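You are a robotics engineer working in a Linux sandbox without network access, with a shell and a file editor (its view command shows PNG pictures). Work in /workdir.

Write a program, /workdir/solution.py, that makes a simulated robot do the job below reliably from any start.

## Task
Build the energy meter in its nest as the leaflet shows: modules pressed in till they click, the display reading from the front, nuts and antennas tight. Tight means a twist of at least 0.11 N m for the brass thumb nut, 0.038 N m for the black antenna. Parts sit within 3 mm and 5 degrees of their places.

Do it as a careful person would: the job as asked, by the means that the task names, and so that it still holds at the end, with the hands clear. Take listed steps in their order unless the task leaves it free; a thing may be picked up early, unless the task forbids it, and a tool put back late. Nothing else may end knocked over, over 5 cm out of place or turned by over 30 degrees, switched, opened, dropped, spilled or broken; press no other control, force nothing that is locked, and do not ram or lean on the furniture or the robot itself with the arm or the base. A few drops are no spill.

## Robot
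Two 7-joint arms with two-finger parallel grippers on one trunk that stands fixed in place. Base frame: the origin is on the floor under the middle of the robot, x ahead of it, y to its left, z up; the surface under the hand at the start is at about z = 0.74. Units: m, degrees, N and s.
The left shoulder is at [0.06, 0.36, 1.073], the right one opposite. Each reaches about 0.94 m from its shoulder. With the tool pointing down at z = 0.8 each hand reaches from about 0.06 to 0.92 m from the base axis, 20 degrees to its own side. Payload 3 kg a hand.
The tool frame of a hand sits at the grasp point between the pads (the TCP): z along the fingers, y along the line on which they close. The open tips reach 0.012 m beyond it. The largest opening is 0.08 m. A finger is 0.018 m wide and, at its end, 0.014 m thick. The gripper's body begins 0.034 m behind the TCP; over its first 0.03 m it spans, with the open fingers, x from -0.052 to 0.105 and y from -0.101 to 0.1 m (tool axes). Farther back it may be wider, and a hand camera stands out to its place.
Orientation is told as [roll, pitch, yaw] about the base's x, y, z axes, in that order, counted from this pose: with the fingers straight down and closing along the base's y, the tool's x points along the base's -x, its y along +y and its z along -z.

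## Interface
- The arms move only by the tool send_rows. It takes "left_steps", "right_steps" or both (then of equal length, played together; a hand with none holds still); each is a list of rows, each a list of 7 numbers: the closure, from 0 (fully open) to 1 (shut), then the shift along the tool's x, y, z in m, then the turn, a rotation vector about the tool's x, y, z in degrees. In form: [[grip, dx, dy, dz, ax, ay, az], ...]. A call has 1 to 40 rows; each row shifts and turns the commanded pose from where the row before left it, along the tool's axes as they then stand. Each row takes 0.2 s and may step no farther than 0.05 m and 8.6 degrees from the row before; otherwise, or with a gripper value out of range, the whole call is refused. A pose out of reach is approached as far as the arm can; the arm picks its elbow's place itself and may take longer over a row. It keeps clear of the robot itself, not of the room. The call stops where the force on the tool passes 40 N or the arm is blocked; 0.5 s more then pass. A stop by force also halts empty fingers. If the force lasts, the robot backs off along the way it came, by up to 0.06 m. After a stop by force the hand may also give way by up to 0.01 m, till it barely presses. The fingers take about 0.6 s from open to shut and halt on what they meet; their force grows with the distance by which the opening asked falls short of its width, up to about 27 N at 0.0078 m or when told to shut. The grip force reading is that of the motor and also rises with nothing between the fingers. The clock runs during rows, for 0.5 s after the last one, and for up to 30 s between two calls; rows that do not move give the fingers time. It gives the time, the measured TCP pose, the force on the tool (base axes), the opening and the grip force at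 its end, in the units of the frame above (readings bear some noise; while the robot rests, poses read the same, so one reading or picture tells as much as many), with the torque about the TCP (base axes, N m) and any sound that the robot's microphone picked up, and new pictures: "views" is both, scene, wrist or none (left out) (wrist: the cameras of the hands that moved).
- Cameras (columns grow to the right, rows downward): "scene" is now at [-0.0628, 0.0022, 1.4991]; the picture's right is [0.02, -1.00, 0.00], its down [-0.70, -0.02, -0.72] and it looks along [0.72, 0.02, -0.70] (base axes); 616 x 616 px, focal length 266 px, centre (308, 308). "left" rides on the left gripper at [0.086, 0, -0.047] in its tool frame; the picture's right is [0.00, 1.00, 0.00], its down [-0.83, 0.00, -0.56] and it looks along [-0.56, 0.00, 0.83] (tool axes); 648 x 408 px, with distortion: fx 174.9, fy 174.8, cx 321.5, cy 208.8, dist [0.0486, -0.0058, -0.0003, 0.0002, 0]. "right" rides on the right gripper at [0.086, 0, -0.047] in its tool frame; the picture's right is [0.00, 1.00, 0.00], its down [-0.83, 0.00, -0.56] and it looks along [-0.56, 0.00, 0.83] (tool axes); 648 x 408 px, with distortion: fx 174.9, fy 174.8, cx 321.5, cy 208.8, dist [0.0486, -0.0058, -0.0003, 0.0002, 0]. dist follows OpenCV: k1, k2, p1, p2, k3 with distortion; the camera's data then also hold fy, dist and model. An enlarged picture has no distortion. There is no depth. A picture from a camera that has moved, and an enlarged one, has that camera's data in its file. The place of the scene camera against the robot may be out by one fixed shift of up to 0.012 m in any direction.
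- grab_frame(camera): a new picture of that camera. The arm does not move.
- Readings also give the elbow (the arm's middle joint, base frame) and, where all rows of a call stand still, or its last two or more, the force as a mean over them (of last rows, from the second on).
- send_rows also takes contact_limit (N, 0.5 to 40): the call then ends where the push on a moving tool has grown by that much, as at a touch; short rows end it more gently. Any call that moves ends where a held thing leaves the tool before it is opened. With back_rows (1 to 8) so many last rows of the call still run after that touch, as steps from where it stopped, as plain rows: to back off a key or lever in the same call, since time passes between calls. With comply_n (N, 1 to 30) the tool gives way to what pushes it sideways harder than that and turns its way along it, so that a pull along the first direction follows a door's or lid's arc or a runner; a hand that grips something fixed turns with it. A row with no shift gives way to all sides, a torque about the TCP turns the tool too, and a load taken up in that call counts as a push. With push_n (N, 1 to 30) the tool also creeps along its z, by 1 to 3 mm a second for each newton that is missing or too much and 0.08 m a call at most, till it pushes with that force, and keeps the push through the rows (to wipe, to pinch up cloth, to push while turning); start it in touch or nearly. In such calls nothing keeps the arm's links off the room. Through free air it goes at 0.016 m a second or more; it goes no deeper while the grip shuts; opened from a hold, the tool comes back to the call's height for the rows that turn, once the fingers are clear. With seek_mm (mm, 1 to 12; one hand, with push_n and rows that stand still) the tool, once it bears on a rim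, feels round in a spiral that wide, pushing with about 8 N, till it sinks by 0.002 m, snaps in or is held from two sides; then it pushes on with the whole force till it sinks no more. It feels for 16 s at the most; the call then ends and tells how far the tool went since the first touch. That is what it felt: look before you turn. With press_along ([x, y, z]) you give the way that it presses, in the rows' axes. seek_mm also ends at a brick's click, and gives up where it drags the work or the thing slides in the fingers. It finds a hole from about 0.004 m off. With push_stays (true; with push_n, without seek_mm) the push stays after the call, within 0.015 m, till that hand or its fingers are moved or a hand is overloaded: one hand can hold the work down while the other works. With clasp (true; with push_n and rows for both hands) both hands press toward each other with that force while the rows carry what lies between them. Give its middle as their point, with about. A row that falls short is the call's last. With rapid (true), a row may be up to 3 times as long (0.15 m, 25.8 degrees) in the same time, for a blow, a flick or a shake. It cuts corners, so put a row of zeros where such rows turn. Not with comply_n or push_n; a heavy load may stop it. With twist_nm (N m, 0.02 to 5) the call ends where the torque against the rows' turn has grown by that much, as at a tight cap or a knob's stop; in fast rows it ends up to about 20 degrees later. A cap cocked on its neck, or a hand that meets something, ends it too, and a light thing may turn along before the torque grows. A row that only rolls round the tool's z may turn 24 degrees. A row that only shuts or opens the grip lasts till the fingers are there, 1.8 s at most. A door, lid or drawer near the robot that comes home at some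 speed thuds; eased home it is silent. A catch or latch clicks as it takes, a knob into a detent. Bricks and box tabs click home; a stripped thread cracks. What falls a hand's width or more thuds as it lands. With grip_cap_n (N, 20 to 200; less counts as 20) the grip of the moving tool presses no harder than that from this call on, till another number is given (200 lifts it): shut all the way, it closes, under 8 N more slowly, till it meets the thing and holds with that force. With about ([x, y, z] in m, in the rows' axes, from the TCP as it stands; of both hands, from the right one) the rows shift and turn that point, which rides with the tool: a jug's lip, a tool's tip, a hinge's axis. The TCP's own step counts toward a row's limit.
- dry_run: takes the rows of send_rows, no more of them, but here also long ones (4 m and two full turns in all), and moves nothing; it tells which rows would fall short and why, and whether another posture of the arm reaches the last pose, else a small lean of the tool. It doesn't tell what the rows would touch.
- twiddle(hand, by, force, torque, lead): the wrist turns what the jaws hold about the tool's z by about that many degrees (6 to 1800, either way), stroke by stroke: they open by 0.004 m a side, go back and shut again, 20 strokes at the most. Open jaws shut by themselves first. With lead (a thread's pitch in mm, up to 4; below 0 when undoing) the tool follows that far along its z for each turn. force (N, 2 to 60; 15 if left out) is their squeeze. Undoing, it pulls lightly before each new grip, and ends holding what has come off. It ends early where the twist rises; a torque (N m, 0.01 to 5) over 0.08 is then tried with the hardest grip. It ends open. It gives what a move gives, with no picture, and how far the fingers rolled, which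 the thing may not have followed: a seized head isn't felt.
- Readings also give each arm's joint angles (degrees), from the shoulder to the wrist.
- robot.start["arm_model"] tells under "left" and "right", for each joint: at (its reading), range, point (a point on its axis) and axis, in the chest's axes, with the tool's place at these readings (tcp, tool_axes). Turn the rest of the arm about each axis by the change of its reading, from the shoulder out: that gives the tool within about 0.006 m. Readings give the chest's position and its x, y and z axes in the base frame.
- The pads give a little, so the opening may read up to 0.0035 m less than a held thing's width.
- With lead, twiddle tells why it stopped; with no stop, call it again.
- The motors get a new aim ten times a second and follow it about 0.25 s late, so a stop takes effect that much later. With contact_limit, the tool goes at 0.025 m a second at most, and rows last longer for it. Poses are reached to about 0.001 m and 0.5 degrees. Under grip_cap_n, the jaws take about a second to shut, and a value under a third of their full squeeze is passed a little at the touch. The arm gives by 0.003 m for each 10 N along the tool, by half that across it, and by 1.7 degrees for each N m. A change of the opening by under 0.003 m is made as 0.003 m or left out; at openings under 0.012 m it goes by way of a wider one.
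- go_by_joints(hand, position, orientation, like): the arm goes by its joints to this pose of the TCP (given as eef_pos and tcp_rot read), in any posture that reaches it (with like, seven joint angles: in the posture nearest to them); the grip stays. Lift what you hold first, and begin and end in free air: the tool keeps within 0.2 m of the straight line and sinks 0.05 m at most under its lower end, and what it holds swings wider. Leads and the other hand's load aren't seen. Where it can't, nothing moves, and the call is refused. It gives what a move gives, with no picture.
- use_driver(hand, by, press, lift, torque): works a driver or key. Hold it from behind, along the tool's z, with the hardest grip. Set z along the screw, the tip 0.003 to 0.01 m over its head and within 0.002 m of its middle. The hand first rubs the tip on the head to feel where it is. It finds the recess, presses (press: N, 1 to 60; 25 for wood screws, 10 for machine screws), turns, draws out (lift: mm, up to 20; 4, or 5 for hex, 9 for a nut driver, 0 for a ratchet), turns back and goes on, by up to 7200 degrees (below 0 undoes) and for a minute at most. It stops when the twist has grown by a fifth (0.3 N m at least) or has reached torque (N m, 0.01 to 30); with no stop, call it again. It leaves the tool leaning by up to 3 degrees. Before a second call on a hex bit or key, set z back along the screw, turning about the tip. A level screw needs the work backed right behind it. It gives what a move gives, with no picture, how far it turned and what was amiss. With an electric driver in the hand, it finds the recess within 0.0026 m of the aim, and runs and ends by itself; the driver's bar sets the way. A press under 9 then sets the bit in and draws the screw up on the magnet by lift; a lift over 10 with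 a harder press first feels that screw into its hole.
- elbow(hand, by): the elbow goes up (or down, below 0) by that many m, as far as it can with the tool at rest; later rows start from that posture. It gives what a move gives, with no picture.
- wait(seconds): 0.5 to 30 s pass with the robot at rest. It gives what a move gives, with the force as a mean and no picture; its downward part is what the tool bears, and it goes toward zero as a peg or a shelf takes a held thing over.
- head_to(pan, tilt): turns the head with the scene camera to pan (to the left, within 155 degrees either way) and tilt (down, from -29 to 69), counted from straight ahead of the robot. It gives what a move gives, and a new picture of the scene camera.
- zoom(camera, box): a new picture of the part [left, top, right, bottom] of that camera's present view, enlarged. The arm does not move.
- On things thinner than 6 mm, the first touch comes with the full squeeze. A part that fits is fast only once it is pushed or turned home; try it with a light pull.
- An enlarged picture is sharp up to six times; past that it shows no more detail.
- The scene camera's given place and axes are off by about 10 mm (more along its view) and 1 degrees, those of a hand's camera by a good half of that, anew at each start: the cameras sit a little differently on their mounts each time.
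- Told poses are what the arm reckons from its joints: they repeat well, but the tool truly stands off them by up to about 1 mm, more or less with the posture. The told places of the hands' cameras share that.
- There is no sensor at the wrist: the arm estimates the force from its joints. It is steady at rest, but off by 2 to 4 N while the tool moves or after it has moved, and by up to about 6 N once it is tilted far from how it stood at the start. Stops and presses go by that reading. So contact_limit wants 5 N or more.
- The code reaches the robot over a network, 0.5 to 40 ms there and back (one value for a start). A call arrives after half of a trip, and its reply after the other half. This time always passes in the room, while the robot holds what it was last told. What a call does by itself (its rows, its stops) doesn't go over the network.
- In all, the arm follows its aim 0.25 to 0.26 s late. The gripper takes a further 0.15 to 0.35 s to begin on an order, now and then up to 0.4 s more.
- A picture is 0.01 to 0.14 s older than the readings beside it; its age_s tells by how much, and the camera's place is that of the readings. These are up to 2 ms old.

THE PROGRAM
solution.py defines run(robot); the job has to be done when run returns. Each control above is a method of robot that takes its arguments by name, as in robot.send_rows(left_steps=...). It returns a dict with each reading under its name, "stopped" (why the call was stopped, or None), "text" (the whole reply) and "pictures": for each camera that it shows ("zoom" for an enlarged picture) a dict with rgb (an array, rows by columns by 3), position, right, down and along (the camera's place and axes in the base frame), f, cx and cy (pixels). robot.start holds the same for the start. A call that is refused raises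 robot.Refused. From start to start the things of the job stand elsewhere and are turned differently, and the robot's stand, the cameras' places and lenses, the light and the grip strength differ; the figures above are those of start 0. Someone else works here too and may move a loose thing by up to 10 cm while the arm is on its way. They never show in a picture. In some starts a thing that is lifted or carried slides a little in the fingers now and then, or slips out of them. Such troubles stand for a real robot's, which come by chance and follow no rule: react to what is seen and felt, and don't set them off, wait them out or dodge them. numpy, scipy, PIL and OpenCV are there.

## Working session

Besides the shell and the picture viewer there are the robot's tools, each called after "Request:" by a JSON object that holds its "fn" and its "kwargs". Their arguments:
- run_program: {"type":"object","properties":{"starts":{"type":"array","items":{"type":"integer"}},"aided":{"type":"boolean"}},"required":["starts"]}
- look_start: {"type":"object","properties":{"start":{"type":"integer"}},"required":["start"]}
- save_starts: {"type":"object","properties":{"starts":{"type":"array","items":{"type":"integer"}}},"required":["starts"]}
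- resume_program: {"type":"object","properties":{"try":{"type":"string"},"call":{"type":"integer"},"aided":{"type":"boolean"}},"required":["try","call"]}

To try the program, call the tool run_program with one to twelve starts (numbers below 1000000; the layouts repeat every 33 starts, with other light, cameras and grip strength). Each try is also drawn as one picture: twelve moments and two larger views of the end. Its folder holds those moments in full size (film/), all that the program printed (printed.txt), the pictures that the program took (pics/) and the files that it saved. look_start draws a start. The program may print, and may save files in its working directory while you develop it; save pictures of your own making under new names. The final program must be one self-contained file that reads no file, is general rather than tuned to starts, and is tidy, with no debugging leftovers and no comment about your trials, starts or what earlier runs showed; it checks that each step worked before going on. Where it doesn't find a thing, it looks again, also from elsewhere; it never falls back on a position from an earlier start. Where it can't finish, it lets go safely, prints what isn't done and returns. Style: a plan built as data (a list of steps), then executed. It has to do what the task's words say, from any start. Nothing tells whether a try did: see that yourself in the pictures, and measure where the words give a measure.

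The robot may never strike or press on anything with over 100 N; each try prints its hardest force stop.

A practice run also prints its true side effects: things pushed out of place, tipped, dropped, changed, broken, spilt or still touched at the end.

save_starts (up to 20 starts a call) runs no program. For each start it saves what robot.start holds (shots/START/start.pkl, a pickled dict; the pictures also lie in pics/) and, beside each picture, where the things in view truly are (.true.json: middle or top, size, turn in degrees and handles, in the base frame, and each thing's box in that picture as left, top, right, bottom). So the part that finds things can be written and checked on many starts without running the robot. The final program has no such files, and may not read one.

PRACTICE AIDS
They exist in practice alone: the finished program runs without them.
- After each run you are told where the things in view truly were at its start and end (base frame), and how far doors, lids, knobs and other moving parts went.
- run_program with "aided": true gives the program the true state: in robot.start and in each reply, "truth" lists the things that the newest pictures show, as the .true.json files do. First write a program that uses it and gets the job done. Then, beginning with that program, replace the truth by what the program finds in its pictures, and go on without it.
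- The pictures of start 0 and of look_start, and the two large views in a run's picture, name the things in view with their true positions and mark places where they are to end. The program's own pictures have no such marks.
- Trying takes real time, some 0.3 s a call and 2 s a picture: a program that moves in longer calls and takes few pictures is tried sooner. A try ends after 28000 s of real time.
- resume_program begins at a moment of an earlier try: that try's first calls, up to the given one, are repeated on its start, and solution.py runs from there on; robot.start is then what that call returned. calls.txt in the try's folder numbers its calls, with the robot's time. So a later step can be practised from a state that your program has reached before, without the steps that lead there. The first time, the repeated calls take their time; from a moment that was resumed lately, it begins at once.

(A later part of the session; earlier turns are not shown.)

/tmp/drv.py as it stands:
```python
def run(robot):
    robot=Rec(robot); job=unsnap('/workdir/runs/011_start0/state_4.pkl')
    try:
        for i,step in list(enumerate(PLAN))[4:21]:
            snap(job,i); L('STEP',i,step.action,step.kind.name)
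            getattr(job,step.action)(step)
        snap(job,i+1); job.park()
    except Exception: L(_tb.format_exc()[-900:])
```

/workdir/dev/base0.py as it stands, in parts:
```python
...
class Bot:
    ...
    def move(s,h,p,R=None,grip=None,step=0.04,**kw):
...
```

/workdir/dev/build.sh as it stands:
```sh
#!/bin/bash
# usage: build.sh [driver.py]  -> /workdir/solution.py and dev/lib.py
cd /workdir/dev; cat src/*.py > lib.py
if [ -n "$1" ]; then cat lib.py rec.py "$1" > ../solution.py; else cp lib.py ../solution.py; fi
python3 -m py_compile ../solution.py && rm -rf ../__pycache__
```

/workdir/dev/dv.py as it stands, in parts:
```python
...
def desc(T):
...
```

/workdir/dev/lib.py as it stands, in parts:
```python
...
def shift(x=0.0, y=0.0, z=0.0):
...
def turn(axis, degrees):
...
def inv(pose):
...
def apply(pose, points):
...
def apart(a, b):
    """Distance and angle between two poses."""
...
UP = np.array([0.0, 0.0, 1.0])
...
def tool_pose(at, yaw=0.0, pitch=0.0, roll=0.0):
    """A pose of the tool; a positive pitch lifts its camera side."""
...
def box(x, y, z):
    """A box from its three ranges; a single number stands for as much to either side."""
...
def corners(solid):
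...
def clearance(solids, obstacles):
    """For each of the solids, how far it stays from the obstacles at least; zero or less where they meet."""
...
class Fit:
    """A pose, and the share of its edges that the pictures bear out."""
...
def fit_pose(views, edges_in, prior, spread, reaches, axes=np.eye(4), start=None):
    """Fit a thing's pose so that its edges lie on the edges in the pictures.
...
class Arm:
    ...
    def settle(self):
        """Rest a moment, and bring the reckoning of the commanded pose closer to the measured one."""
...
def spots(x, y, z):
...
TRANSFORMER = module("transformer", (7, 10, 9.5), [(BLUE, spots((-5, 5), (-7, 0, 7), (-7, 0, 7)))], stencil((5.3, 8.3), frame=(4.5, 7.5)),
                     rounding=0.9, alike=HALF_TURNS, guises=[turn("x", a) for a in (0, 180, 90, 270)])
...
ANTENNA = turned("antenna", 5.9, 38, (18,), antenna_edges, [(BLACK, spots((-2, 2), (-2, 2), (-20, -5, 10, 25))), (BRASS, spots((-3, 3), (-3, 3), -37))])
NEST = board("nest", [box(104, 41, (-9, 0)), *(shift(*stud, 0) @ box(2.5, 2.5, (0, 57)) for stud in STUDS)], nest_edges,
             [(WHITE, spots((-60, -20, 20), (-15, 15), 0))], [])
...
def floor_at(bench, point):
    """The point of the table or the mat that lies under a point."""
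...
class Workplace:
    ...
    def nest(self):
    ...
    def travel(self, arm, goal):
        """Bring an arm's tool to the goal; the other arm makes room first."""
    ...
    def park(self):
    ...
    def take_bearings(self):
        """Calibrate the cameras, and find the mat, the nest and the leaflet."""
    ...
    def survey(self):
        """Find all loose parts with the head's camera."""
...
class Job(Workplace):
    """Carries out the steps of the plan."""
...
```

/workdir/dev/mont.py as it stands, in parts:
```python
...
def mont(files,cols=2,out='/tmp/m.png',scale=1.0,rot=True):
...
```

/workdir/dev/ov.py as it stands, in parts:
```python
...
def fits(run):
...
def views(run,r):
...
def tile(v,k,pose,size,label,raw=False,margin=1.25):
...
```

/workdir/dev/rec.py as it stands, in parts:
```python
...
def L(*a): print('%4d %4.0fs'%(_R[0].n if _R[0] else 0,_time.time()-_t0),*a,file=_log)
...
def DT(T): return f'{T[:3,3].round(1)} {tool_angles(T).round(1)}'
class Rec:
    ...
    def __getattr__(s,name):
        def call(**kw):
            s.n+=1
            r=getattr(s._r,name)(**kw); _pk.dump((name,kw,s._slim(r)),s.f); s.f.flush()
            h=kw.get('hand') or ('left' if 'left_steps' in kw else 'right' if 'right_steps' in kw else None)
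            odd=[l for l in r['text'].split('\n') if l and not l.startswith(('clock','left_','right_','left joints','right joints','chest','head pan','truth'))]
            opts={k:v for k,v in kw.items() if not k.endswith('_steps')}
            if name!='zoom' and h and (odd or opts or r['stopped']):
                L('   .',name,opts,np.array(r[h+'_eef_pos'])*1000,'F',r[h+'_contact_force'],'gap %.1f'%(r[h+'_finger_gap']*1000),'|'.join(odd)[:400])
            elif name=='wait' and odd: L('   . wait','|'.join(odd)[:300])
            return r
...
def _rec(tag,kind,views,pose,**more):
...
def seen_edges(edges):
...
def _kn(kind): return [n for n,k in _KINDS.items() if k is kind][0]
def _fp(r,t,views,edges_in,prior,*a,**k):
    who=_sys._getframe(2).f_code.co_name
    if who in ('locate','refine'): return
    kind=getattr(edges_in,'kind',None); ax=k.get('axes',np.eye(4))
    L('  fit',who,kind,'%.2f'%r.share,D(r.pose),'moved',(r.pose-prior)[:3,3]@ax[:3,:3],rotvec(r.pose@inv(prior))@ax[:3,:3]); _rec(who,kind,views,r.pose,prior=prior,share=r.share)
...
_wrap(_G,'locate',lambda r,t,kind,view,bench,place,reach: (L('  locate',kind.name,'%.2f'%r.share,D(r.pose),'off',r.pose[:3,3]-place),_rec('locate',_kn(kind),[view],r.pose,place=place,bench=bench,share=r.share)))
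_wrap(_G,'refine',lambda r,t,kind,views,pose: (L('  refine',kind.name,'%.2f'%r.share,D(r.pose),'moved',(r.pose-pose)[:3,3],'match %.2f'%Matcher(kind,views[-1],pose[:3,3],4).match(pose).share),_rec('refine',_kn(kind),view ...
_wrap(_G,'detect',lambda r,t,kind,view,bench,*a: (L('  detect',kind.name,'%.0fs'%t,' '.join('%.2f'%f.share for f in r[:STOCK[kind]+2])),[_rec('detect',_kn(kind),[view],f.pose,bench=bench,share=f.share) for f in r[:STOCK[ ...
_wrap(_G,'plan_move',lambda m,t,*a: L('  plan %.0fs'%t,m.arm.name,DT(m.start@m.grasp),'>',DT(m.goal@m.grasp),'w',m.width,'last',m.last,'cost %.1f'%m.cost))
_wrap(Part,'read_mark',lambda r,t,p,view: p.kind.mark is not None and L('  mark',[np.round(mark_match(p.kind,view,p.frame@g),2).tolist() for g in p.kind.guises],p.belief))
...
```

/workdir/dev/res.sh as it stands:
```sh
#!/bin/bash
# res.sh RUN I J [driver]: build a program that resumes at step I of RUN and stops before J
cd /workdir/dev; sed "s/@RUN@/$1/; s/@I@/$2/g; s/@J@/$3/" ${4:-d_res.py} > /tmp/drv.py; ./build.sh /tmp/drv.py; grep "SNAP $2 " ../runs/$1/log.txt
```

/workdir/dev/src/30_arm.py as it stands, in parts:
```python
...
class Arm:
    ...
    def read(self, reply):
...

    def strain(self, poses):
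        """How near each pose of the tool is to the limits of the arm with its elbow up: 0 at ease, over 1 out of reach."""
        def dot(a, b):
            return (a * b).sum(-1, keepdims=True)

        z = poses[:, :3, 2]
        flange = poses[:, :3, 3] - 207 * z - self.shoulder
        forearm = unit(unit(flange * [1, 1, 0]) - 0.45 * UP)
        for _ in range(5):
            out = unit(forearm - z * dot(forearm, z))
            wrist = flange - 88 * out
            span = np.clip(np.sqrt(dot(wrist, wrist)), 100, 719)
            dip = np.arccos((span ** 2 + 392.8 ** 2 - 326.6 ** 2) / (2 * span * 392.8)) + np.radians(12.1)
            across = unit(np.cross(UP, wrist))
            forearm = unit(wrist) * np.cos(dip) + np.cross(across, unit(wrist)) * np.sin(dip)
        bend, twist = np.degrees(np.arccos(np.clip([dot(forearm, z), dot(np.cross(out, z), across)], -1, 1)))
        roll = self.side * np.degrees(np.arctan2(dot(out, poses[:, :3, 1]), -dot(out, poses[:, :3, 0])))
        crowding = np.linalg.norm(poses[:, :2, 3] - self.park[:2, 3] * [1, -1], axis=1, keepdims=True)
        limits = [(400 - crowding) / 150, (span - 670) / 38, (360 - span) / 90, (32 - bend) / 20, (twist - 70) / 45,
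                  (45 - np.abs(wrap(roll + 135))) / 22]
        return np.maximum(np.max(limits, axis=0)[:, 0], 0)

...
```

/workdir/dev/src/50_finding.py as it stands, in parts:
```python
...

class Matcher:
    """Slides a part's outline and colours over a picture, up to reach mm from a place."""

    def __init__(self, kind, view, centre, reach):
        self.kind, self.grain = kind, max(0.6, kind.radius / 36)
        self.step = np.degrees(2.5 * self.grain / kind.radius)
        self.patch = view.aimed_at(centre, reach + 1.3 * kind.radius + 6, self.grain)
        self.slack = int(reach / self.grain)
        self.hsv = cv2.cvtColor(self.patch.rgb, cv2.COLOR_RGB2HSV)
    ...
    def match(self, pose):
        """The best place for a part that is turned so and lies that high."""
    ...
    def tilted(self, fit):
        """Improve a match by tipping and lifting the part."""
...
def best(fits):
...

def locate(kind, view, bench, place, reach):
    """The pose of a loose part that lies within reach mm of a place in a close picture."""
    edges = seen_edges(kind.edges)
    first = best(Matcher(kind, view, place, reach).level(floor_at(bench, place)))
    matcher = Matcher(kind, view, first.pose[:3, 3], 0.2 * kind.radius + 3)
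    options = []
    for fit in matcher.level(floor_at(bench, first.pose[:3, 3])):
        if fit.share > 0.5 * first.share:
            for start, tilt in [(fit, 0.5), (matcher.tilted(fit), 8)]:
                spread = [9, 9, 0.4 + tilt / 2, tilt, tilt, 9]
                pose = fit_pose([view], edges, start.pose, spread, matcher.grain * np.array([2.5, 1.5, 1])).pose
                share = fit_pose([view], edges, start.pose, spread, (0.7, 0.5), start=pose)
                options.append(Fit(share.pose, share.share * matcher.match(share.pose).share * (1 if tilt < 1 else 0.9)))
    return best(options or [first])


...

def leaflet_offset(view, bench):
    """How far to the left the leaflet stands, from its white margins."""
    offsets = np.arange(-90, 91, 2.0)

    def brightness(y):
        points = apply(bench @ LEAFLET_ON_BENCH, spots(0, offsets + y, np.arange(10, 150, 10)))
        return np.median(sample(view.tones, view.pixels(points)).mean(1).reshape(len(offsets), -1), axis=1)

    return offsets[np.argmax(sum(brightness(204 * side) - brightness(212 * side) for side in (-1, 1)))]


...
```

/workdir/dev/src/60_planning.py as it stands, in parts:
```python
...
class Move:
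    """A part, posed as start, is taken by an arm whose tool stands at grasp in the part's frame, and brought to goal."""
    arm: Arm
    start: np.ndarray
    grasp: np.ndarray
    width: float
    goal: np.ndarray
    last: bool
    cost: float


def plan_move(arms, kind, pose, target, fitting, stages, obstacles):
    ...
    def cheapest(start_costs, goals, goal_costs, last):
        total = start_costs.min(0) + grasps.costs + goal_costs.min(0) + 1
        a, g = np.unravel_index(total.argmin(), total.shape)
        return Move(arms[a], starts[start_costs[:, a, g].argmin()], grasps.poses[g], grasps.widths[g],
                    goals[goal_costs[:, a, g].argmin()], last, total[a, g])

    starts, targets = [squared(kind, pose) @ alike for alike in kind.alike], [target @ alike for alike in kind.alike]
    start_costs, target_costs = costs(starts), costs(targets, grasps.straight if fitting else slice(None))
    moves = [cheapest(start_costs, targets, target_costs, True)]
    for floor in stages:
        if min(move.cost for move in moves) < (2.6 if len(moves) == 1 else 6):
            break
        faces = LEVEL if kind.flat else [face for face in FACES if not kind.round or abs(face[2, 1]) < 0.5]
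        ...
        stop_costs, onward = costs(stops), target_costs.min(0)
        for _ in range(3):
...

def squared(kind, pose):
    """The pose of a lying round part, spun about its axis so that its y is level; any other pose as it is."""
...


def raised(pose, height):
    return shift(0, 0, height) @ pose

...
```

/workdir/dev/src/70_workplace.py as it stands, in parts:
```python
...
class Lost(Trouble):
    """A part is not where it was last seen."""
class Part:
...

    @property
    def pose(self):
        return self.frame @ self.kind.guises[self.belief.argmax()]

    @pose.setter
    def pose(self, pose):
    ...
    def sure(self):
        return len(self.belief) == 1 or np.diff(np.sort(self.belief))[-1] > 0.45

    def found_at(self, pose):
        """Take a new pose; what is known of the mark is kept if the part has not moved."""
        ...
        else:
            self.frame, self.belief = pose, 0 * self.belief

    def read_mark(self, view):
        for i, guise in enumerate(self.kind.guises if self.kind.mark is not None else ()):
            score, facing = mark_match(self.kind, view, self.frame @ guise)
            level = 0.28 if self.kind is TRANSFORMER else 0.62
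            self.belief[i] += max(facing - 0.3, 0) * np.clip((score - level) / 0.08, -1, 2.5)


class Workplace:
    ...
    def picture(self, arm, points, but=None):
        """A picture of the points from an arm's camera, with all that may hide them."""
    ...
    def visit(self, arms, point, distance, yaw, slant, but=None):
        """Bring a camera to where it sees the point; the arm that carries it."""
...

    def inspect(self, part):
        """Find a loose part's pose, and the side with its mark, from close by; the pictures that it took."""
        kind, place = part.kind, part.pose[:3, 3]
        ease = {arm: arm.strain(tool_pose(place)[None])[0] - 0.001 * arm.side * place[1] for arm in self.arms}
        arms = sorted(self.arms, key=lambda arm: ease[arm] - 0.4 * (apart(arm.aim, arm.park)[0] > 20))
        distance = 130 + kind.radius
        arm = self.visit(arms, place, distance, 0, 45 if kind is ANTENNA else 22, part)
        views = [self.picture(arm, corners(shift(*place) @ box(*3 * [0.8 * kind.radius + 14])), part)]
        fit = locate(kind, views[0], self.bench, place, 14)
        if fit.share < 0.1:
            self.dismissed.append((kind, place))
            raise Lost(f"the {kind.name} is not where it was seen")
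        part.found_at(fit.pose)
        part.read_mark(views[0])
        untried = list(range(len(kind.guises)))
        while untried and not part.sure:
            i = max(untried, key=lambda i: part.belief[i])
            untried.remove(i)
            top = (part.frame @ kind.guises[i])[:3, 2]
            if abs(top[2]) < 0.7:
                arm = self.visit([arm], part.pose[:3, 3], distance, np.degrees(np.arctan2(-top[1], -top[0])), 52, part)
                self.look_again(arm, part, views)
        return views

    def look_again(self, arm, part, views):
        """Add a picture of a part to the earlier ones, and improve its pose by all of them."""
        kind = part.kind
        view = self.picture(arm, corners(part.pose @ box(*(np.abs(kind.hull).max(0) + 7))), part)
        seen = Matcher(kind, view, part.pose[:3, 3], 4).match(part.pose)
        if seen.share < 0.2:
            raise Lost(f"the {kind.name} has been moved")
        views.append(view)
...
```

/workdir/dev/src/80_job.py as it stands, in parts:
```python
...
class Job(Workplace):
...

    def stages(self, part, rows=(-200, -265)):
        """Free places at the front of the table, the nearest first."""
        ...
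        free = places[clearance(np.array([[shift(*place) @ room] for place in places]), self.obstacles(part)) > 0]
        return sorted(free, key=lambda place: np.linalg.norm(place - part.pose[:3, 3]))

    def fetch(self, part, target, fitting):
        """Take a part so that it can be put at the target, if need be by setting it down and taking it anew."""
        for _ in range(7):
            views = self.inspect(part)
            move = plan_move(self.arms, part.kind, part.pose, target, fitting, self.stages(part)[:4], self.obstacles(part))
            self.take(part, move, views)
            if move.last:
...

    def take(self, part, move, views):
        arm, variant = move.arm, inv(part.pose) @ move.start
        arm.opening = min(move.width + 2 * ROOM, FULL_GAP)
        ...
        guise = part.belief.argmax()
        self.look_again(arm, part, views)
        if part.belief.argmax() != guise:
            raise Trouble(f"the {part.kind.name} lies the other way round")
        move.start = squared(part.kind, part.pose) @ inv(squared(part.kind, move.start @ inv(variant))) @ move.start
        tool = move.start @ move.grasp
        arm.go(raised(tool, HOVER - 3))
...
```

```bash
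cd /workdir/dev; python3 - <<'E'
p='/workdir/dev/src/50_finding.py'; s=open(p).read()
old=s[s.index('def locate('):s.index('def leaflet_offset(')]
s=s.replace(old,'''def grounded(kind, pose, eye, bench):
    """The pose slid along the ray from the eye till the part touches the table or the mat."""
    ray = pose[:3, 3] - eye
    points = apply(squared(kind, pose), 0.96 * kind.hull)
    return shift(*ray * min((point - floor_at(bench, point))[2] for point in points) / -ray[2]) @ pose


def locate(kind, view, bench, place, reach):
    """The pose of a loose part that lies within reach mm of a place in a close picture."""
    first = best(Matcher(kind, view, place, reach).level(floor_at(bench, place)))
    matcher = Matcher(kind, view, first.pose[:3, 3], 0.2 * kind.radius + 3)

    def fitted(pose, tilt):
        for reaches in (matcher.grain * np.array([2.5, 1.5, 1]), (0.7, 0.5, 0.4)):
            if tilt and not kind.flat:
                pose = grounded(kind, pose, view.eye, bench)
            spread = [9, 9, 9 if kind.flat else 0.6, tilt + 0.05, tilt + 0.05, 9]
            fit = fit_pose([view], seen_edges(kind.edges), pose, spread, reaches)
            pose = fit.pose
        return Fit(pose, fit.share * matcher.match(pose).share * (0.75 if tilt and not kind.flat else 1))

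    options = [Fit(first.pose, 0)]
    for level in (0, 8):
        for fit in matcher.level(bench[:3, 3] + level * UP):
            under = [floor_at(bench, fit.pose[:3, 3] + aside)[2] - bench[2, 3] for aside in spots((-5, 5), (-5, 5), 0)]
            if fit.share > 0.4 * first.share and np.isclose(under, level, atol=2).any():
                options += [fitted(fit.pose, 0), fitted(matcher.tilted(fit).pose, 8)]
                if kind is TRANSFORMER and abs(fit.pose[2, 0]) > 0.9:
                    options += [fitted(pose @ turn("x", 90), tilt) for pose, tilt in [(fit.pose, 0), (options[-1].pose, 8)]]
    return best(options)


def refine(kind, view, pose):
    """The pose of a loose part, improved by one more picture."""
    tilt = 0.05 if np.abs(pose[2, :3]).max() > np.cos(np.radians(0.5)) else 2
    return fit_pose([view], seen_edges(kind.edges), pose, [1, 1, 0.7, tilt, tilt, 3], (2.5, 1.5, 1, 0.7, 0.5))


''')
p2='/workdir/dev/src/60_planning.py'; t=open(p2).read()
sq=t[t.index('def squared('):t.index('def raised(')]
t=t.replace(sq,'')
s=s.replace('class Matcher:',sq+'class Matcher:')
open(p,'w').write(s)
t=t.replace('''    """A part, posed as start, is taken by an arm whose tool stands at grasp in the part's frame, and brought to goal."""
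    arm: Arm
    start: np.ndarray
''','''    """A part is taken by an arm whose tool stands at grasp in the part's frame, and brought to the goal."""
    arm: Arm
''')
t=t.replace('''        return Move(arms[a], starts[start_costs[:, a, g].argmin()], grasps.poses[g], grasps.widths[g],
                    goals[goal_costs[:, a, g].argmin()], last, total[a, g])
''','''        variant = inv(pose) @ starts[start_costs[:, a, g].argmin()]
        goal = goals[goal_costs[:, a, g].argmin()] @ inv(variant)
        return Move(arms[a], variant @ grasps.poses[g], grasps.widths[g], goal, last, total[a, g])
''')
t=t.replace('''    moves = [cheapest(start_costs, targets''','''    start_costs += 0.15 * np.array([arm.parked for arm in arms])[:, None]
    moves = [cheapest(start_costs, targets''')
t=t.replace("(2.6 if len(moves) == 1 else 6)","(2.8 if len(moves) == 1 else 3 + len(moves) / 2)")
open(p2,'w').write(t)

p='/workdir/dev/src/30_arm.py'; s=open(p).read()
s=s.replace('''    def strain(self''','''    @property
    def parked(self):
        return apart(self.aim, self.park)[0] < 20

    def strain(self''')
open(p,'w').write(s)

p='/workdir/dev/src/70_workplace.py'; s=open(p).read()
old=s[s.index('    def inspect('):]
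s=s.replace(old,'''    def inspect(self, part):
        """Find a loose part's pose, and the side with its mark, from close by."""
        kind, place = part.kind, part.pose[:3, 3]
        arms = sorted(self.arms, key=lambda arm: arm.strain(tool_pose(place)[None])[0] - 0.001 * arm.side * place[1] + 0.4 * arm.parked)
        distance = 130 + kind.radius
        arm = self.visit(arms, place, distance, 0, 45 if kind is ANTENNA else 28, part)
        view = self.picture(arm, corners(shift(*place) @ box(*3 * [0.8 * kind.radius + 14])), part)
        fit = locate(kind, view, self.bench, place, 14)
        if fit.share < 0.1:
            self.dismissed.append((kind, place))
            raise Lost(f"the {kind.name} is not where it was seen")
        part.found_at(fit.pose)
        part.read_mark(view)
        for i in np.argsort(-part.belief, kind="stable"):
            top = (part.frame @ kind.guises[i])[:3, 2]
            if not part.sure and abs(top[2]) < 0.7:
                arm = self.visit([arm], part.pose[:3, 3], distance, np.degrees(np.arctan2(-top[1], -top[0])), 52, part)
                self.look_again(arm, part)

    def look_again(self, arm, part):
        """Improve what is known of a loose part by a picture from where the arm rests."""
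        kind = part.kind
        view = self.picture(arm, corners(part.pose @ box(*(np.abs(kind.hull).max(0) + 7))), part)
        seen = Matcher(kind, view, part.pose[:3, 3], 4).match(part.pose)
        if seen.share < 0.15:
            raise Lost(f"the {kind.name} has been moved")
        part.pose = refine(kind, view, part.pose).pose
        part.read_mark(view)


''')
s=s.replace('''        return len(self.belief) == 1 or np.diff(np.sort(self.belief))[-1] > 0.45
''','''        return len(self.belief) == 1 or np.diff(np.sort(self.belief))[-1] > 0.3
''')
s=s.replace('''            self.frame, self.belief = pose, 0 * self.belief
''','''            self.frame, self.belief = pose, 0 * self.belief
        if self.kind is TRANSFORMER:
            self.belief += [0.25 * (abs((self.frame @ guise)[:3, 2] @ pose[:3, 2]) > 0.7) for guise in self.kind.guises]
''')
open(p,'w').write(s)

p='/workdir/dev/src/80_job.py'; s=open(p).read()
s=s.replace("views = self.inspect(part)","self.inspect(part)").replace("self.take(part, move, views)","self.take(part, move)").replace("def take(self, part, move, views)","def take(self, part, move)")
s=s.replace("arm, variant = move.arm, inv(part.pose) @ move.start","arm = move.arm").replace("self.look_again(arm, part, views)","self.look_again(arm, part)")
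s=s.replace('''        move.start = squared(part.kind, part.pose) @ inv(squared(part.kind, move.start @ inv(variant))) @ move.start
''','').replace("move.start","part.pose")
old=s[s.index('    def stages('):s.index('    def fetch(')]
s=s.replace(old,'''    def stages(self, part, rows=(-205, -265)):
        """Free places at the front of the table, those that are near and have room round them first."""
        places = apply(self.bench, spots(rows, np.arange(-240, 301, 60), 0))
        others = np.concatenate([other.solid for other in self.loose if other is not part] + [self.nest @ NEST.solid])
        room = [clearance(np.array([[shift(*place) @ box(half, half, (2, 40))] for place in places]), others)
                for half in (part.kind.radius + 25, 75, 105)]
        cost = np.linalg.norm(places - part.pose[:3, 3], axis=1) - 4 * (np.maximum(room[1], 0) + np.maximum(room[2], 0))
        return [places[i] for i in np.argsort(cost) if room[0][i] > 0]

''')
open(p,'w').write(s)
p='/workdir/dev/rec.py'; s=open(p).read()
s=s.replace("lambda r,t,kind,views,pose: (L('  refine'","lambda r,t,kind,view,pose: (L('  refine'").replace("Matcher(kind,views[-1],pose","Matcher(kind,view,pose").replace("_rec('refine',_kn(kind),views,","_rec('refine',_kn(kind),[view],")
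s=s.replace("DT(m.start@m.grasp)","DT(a[2]@m.grasp)").replace("if who in ('locate','refine')","if who in ('locate','refine','fitted')")
s=s.replace("if name!='zoom' and h and (odd or opts or r['stopped']):","if name!='zoom' and h and (odd or opts and opts!={'contact_limit':9} or r['stopped']):")
open(p,'w').write(s)
E
./build.sh; cat > t_loc.py <<'E'
from ov import *
import time
ims=[]
for run in sys.argv[1].split(','):
  for r in fits(run):
    if r['tag']=='locate' and (len(sys.argv)<3 or r['kind'] in sys.argv[2:]):
        v=views(run,r)[0]; k=getattr(lib,r['kind']); t=time.time(); f=locate(k,v,r['bench'],r['place'],14)
        print(run,r['n'],r['kind'],'%.2f'%f.share,desc(f.pose),'| was %.2f'%r['share'],desc(r['pose']),'%.1fs'%(time.time()-t)); ims.append(tile(v,k,f.pose,300,f"{r['n']} {f.share:.2f}"))
mont(ims,6,rot=False)
E
./p t_loc.py 012_start0,010_start0; ./p t_close.py | grep -v nest | cut -c1-120; ./res.sh 011_start0 4 21
```

```text
012_start0 119 TRANSFORMER 0.74 [779.1  34.5 754.5] yaw 112.5 tilt 90.0 | was 0.70 [779.3  34.5 754.1] yaw 29.1 tilt 87.3 0.8s
012_start0 150 TRANSFORMER 0.86 [445.5 110.5 746.9] yaw -5.4 tilt 90.0 | was 0.88 [445.6 110.5 746.8] yaw -2.0 tilt 89.9 0.4s
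012_start0 179 TRANSFORMER 0.87 [444.3 108.7 746.9] yaw -13.7 tilt 90.0 | was 0.66 [443.6 109.  749.4] yaw -8.9 tilt 91.4 0.4s
012_start0 202 TRANSFORMER 0.66 [444.2 107.1 746.8] yaw -170.3 tilt 90.0 | was 0.83 [448.8 107.3 741.6] yaw 0.1 tilt 69.0 0.4s
012_start0 233 TRANSFORMER 0.79 [443.1 110.6 747.1] yaw -135.5 tilt 90.0 | was 0.81 [443.1 110.6 747. ] yaw -115.8 tilt 90.0 0.4s
012_start0 256 TRANSFORMER 0.89 [443.1 110.2 747.1] yaw -18.2 tilt 90.0 | was 0.77 [446.7 110.4 743.8] yaw -4.0 tilt 68.3 0.4s
012_start0 279 TRANSFORMER 0.68 [448.4 118.6 749.8] yaw 60.2 tilt 90.0 | was 0.67 [448.4 118.6 749.7] yaw 60.4 tilt 90.0 0.4s
010_start0 35 ANTENNA 0.67 [745.   17.  785.6] yaw -0.0 tilt 0.0 | was 0.65 [744.9  17.  785.7] yaw 0.0 tilt 0.1 0.3s
010_start0 53 ANTENNA 0.73 [744.2 -37.1 785.9] yaw -0.0 tilt 0.0 | was 0.73 [744.3 -37.1 785.8] yaw 0.0 tilt 0.1 0.3s
010_start0 71 POWER 0.36 [734.9 219.1 758.4] yaw -90.1 tilt 0.2 | was 0.32 [734.9 219.1 758.3] yaw -90.0 tilt 0.2 0.5s
010_start0 94 SUPPLY 0.75 [ 746.3 -174.3  755.8] yaw 89.8 tilt 0.0 | was 0.75 [ 746.3 -174.3  755.8] yaw 89.8 tilt 0.0 0.4s
cover_2_0 [504.   -1.4 761.8] yaw 59.0 tilt 3.8 0.71 | [505.   0. 753.] 59.0 3 0.2s
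logic_1_0 [599.4 211.3 755. ] yaw 32.5 tilt 4.3 0.34 | [599. 212. 760.] 33.0 4 0.4s
power_0_0 [735.2 219.2 758.3] yaw -90.1 tilt 0.0 0.35 | [735. 220. 765.] -90.0 0 0.6s
spacer_4_0 [ 834.5 -284.8  752.6] yaw 0.0 tilt 0.0 0.46 | [ 835. -285.  752.] 55.0 0 0.2s
transformer_8_0 [780.8  33.  754.5] yaw -54.7 tilt 90.0 0.78 | [781.  34. 755.] 16.0 90 0.8s
 116  251s SNAP 4 call 116Traceback (most recent call last):
  File "/workdir/dev/t_close.py", line 20, in <module>
    a=face_picture(v,T@shift(0,0,h[2]),h[:2]+2); a=np.clip(a/a.mean()*0.4,0,1)
      ^^^^^^^^^^^^
NameError: name 'face_picture' is not defined
```

```bash
cd /workdir/dev; python3 - <<'E'
p='/workdir/dev/src/70_workplace.py'; s=open(p).read()
s=s.replace('''            level = 0.28 if self.kind is TRANSFORMER else 0.62
            self.belief[i] += max(facing - 0.3, 0) * np.clip((score - level) / 0.08, -1, 2.5)
''','''            self.belief[i] += max(facing - 0.25, 0) * max((score - 0.28) / 0.08, -1.5)
''')
open(p,'w').write(s)
E
./res.sh 011_start0 4 21
```

```text
 116  251s SNAP 4 call 116
```

Request:
{"fn": "resume_program", "kwargs": {"try": "011_start0", "call": 116}}

```text
start 0: the program ran to its end; ended at 446 s after 107 calls; force stops 0; side effects: none; picture: runs/013_start0/film.png
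truly, at the start (base frame, m): green power board middle [0.735, 0.22, 0.765], turned -90.0 degrees; purple logic board middle [0.599, 0.212, 0.76], turned 33.0 degrees; white meter cover middle [0.505, 0.0, 0.753], turned 59.0 degrees; cream spacer middle [0.473, -0.211, 0.752], turned -94.0 degrees; cream spacer middle [0.835, -0.285, 0.752], turned 55.0 degrees; cream spacer middle [0.674, -0.352, 0.76], turned -150.0 degrees; cream spacer middle [0.714, -0.331, 0.76], turned -146.0 degrees; black supply module middle [0.747, -0.175, 0.756], turned -90.0 degrees; blue transformer middle [0.781, 0.034, 0.755], turned 16.0 degrees; blue transformer middle [0.545, -0.375, 0.749], turned -119.0 degrees; blue transformer middle [0.635, -0.286, 0.755], turned 115.0 degrees; display module middle [0.674, -0.176, 0.754], turned -54.0 degrees; brown radio module middle [0.68, -0.265, 0.754], turned -90.0 degrees; brass thumb nut middle [0.56, -0.165, 0.754], turned -90.0 degrees; brass thumb nut middle [0.56, -0.217, 0.754], turned -90.0 degrees; brass thumb nut middle [0.56, -0.269, 0.754], turned -90.0 degrees
truly, at the end (base frame, m): green power board middle [0.646, -0.01, 0.77], turned -90.0 degrees; purple logic board middle [0.599, 0.212, 0.76], turned 33.0 degrees; white meter cover middle [0.505, 0.0, 0.753], turned 59.0 degrees; cream spacer middle [0.473, -0.211, 0.752], turned -94.0 degrees; cream spacer middle [0.674, -0.352, 0.76], turned -150.0 degrees; cream spacer middle [0.714, -0.331, 0.76], turned -146.0 degrees; black supply module middle [0.646, 0.044, 0.772], turned -90.0 degrees; blue transformer middle [0.646, 0.012, 0.773], turned 90.0 degrees; blue transformer middle [0.545, -0.375, 0.749], turned -119.0 degrees; blue transformer middle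 [0.442, -0.13, 0.747], turned 90.0 degrees; display module middle [0.674, -0.176, 0.754], turned -54.0 degrees; brown radio module middle [0.68, -0.265, 0.754], turned -90.0 degrees; brass thumb nut middle [0.56, -0.165, 0.754], turned -90.0 degrees; brass thumb nut middle [0.56, -0.217, 0.754], turned -90.0 degrees; brass thumb nut middle [0.56, -0.269, 0.754], turned -90.0 degrees; brass thumb nut middle [0.56, -0.321, 0.754], turned -90.0 degrees
```

```bash
cd /workdir/dev; grep -v "refine" ../runs/013_start0/log.txt | cut -c1-170 | grep -v '^ *[~^]*$' | head -120
```

```text
 116    0s SNAP 4 call 116
 116    0s STEP 4 press transformer
 119    6s   locate transformer 0.75 [778.9  34.5 754.6] y-14.6 t90.0 off [-2.48 -0.16  4.93]
 119    6s   mark [[0.19, -0.56], [0.04, 0.47], [0.06, -0.35], [0.26, 0.23]] [ 0.25 -0.08  0.    0.  ]
 122   16s   mark [[0.24, 0.26], [0.24, -0.37], [0.18, -0.09], [0.25, -0.04]] [ 0.25 -0.08  0.    0.  ]
 125   24s   mark [[0.13, -0.69], [0.14, 0.61], [0.18, 0.35], [0.09, -0.45]] [ 0.25 -0.63 -0.12  0.  ]
 128   29s   mark [[0.11, -0.56], [0.04, 0.47], [0.08, -0.6], [0.25, 0.52]] [ 0.25 -0.96 -0.12 -0.11]
 128   44s   plan 14s right [777.2  33.3 766.4] [-148.6   24.     0. ] > [ 438.4 -128.1  759.1] [120.  24.  -0.] w 20.0 last False cost 5.5
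 131   63s   mark [[0.41, 0.3], [0.14, -0.41], [0.03, -0.09], [0.2, -0.04]] [ 0.34 -0.96 -0.12 -0.11]
 139   75s   fit check_hold TRANSFORMER 0.88 [ 440.3 -130.5  765.4] y107.1 t90.4 moved [ 0.82 -0.02  0.47] [ 0.   -0.54 -0.01]
 140   78s    . send_rows {'contact_limit': 6} [ 438.  -128.3  760.2] F [-1.2, -1.3, 4.8] gap 19.3 
 146   95s   locate transformer 0.51 [ 439.  -132.4  746.8] y80.8 t90.0 off [-1.   -1.23 -0.76]
 146   95s   mark [[0.21, -0.31], [0.15, 0.19], [0.15, 0.41], [0.18, -0.51]] [ 0.59 -0.71 -0.36 -0.11]
 146   99s   plan 4s right [ 445.5 -143.7  755.6] [119.5 -35.    0. ] > [ 435.4 -123.   762.2] [120.  55.   0.] w 20.0 last False cost 3.9
 150  110s   mark [[0.62, 0.93], [0.1, -0.95], [0.24, -0.08], [0.2, -0.07]] [ 3.49 -0.71 -0.36 -0.11]
 158  123s   fit check_hold TRANSFORMER 0.50 [ 439.1 -129.2  768.7] y-60.1 t0.3 moved [-0.06 -0.   -0.09] [ 0.03  0.13 -0.02]
 159  127s    . send_rows {'contact_limit': 6} [ 435.3 -122.8  763.4] F [0.2, -0.5, 1.5] gap 19.3 stopped in row 12 (right hand): the force on the tool changed by as much
 165  140s   locate transformer 0.48 [ 438.6 -131.6  749.8] y120.8 t90.0 off [-1.37 -0.85 -1.07]
 165  140s   mark [[0.59, 0.84], [-0.09, -0.87], [0.12, 0.4], [0.03, -0.5]] [ 5.79 -0.71 -0.34  0.14]
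 165  140s   plan 0s left [ 438.6 -131.6  762.8] [-59.2  -0.   -0. ] > [645.2  11.4 785.2] [-89.9  -0.1  -0. ] w 20.0 last True cost 1.1
 168  145s   mark [[0.57, 0.77], [0.09, -0.82], [0.1, -0.05], [0.09, -0.09]] [ 7.68 -0.71 -0.34  0.14]
 176  159s   fit check_hold TRANSFORMER 0.89 [645.1  11.9 779.9] y-90.1 t0.9 moved [0.34 0.   0.57] [ 0.    1.07 -0.  ]
 177  160s   fit present POWER 0.83 [645.7 -10.7 763.7] y-90.0 t0.1 moved [ 0.39 -0.07  0.25] [-0.02  0.02 -0.1 ]
 180  167s    . send_rows {'contact_limit': 7} [646.5  10.8 789.5] F [-0.8, 0.2, 0.0] gap 19.3 stopped in row 10 (left hand): the force on the tool changed by as much as 
 182  180s    . send_rows {'push_n': 25} [646.1  10.2 788. ] F [-8.9, 5.0, 24.1] gap 19.3 heard: snap
 186  189s SNAP 5 call 186
 186  189s STEP 5 press transformer
 190  197s   locate transformer 0.76 [ 634.  -285.   754.7] y5.4 t90.0 off [2.69 1.24 0.02]
 190  197s   mark [[0.12, 0.14], [0.09, -0.26], [0.14, -0.58], [0.19, 0.49]] [ 0.25  0.25  0.   -0.28]
 193  203s   mark [[0.13, 0.52], [0.08, -0.6], [0.15, -0.08], [0.12, -0.04]] [-0.16  0.25  0.   -0.28]
 196  211s   mark [[0.15, -0.78], [0.16, 0.73], [0.08, -0.07], [0.1, -0.06]] [-0.16 -0.47  0.   -0.28]
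 199  215s   mark [[0.24, -0.28], [0.09, 0.16], [0.19, 0.69], [0.22, -0.75]] [-0.16 -0.47 -0.52 -0.28]
 202  222s   mark [[0.06, -0.07], [-0.0, -0.05], [0.13, -0.6], [0.14, 0.51]] [-0.16 -0.47 -0.52 -0.67]
 202  234s   plan 12s right [ 638.6 -283.4  764.5] [24.2 12.   0. ] > [ 444.3 -130.5  756.5] [-0. 12. -0.] w 19.0 last False cost 5.5
 205  246s   mark [[0.01, -0.09], [0.09, -0.05], [0.14, -0.55], [0.14, 0.45]] [-0.16 -0.47 -0.52 -0.98]
 213  259s   fit check_hold TRANSFORMER 0.97 [ 440.  -130.1  766.3] y-167.9 t90.1 moved [0.03 0.06 0.04] [0.   0.57 0.  ]
 214  263s    . send_rows {'contact_limit': 6} [ 445.7 -129.5  757.2] F [-0.7, -1.2, 0.9] gap 18.2 stopped in row 13 (right hand): the force on the tool changed by as muc
 220  274s   locate transformer 0.54 [ 441.3 -131.4  747. ] y20.0 t90.0 off [ 0.85 -1.66 -0.44]
 220  274s   mark [[0.04, -0.07], [0.2, -0.05], [0.18, -0.57], [0.14, 0.48]] [ 0.09 -0.22 -0.52 -1.32]
 220  278s   plan 4s left [ 441.3 -118.4  755.7] [-90. -35.  -0.] > [ 432.2 -134.9  762.2] [-150.   55.    0.] w 20.0 last False cost 3.9
 223  288s   mark [[0.1, 0.91], [0.06, -0.93], [0.2, -0.09], [0.13, -0.07]] [-0.89 -0.22 -0.52 -1.32]
 223  288s Traceback (most recent call last):
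  File "solution.py", line 1557, in run
    getattr(job,step.action)(step)
  File "solution.py", line 1455, in press
    home = self.present(step)
  File "solution.py", line 1405, in present
    self.fetch(self.choose(step.kind), target, True)
  File "solution.py", line 1342, in fetch
    self.take(part, move)
  File "solution.py", line 1356, in take
    raise Trouble(f"the {part.kind.name} lies the other way round")
<run_path>.Trouble: the transformer lies the other way round
```

```bash
cd /workdir/dev; ./p ov.py 013_start0 6 300 146 165 176 190-202 220 223 last; cp /tmp/m.png /tmp/m1.png; ./p ov.py 013_start0 6 300 193-202 last raw;  python3 -c "
import cv2,numpy as np
a=cv2.imread('/tmp/m1.png');b=cv2.imread('/tmp/m.png');b=(255*(b/255.)**.6).astype('u1');cv2.imwrite('/tmp/m.png',np.vstack([a,b]))"
```

```text
10
4
```

View /tmp/m.png

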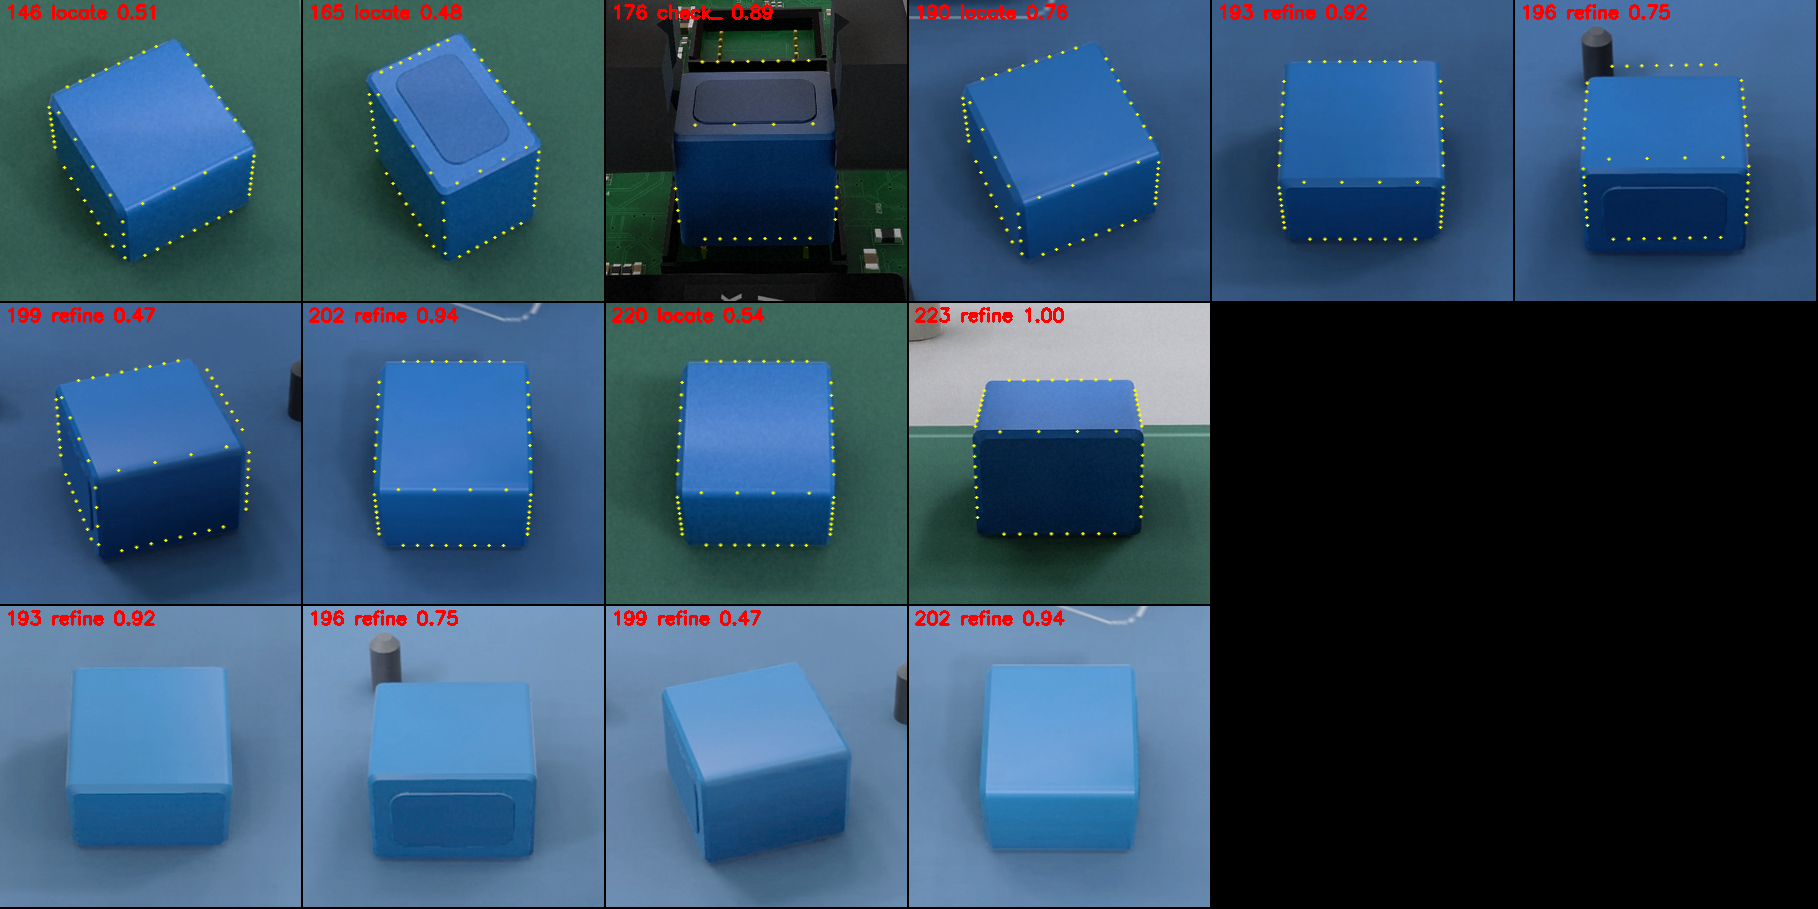

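```bash
cd /workdir/dev; cat > d_cal.py <<'E'
def run(robot):
    robot=Rec(robot); job=Job(robot)
    try:
        job.take_bearings(); job.survey()
        for arm in job.arms:
            c=job.nest[:3,3]; mid=np.degrees(np.arctan2(*(c-arm.shoulder)[1::-1]))-45*arm.side
            P=[tool_pose(c+[0,0,h],mid+y) for h,ys in ((110,(-135,-90,-45,0,45,90,135)),(230,(135,45,-45,-135))) for y in ys]
            P+=[tool_pose(c+[0,0,110],y,p) for y,p in ((0,-25),(0,25),(-90*arm.side,30),(-90*arm.side,-20))]
            for T in P:
                if arm.strain(T[None])[0]>0.9: continue
                try: job.travel(arm,T)
                except Trouble as e: L(e); continue
                arm.settle(); v=job.picture(arm,corners(job.nest@box(100,36,(0,58))))
                fit_pose([v],seen_edges(nest_edges),job.nest,[3,3,3,.5,.5,2],(3,2,1.2,.8,.6))
        job.park()
    except Exception: L(_tb.format_exc()[-900:])
E
./build.sh d_cal.py
```

```text
(no output)
```

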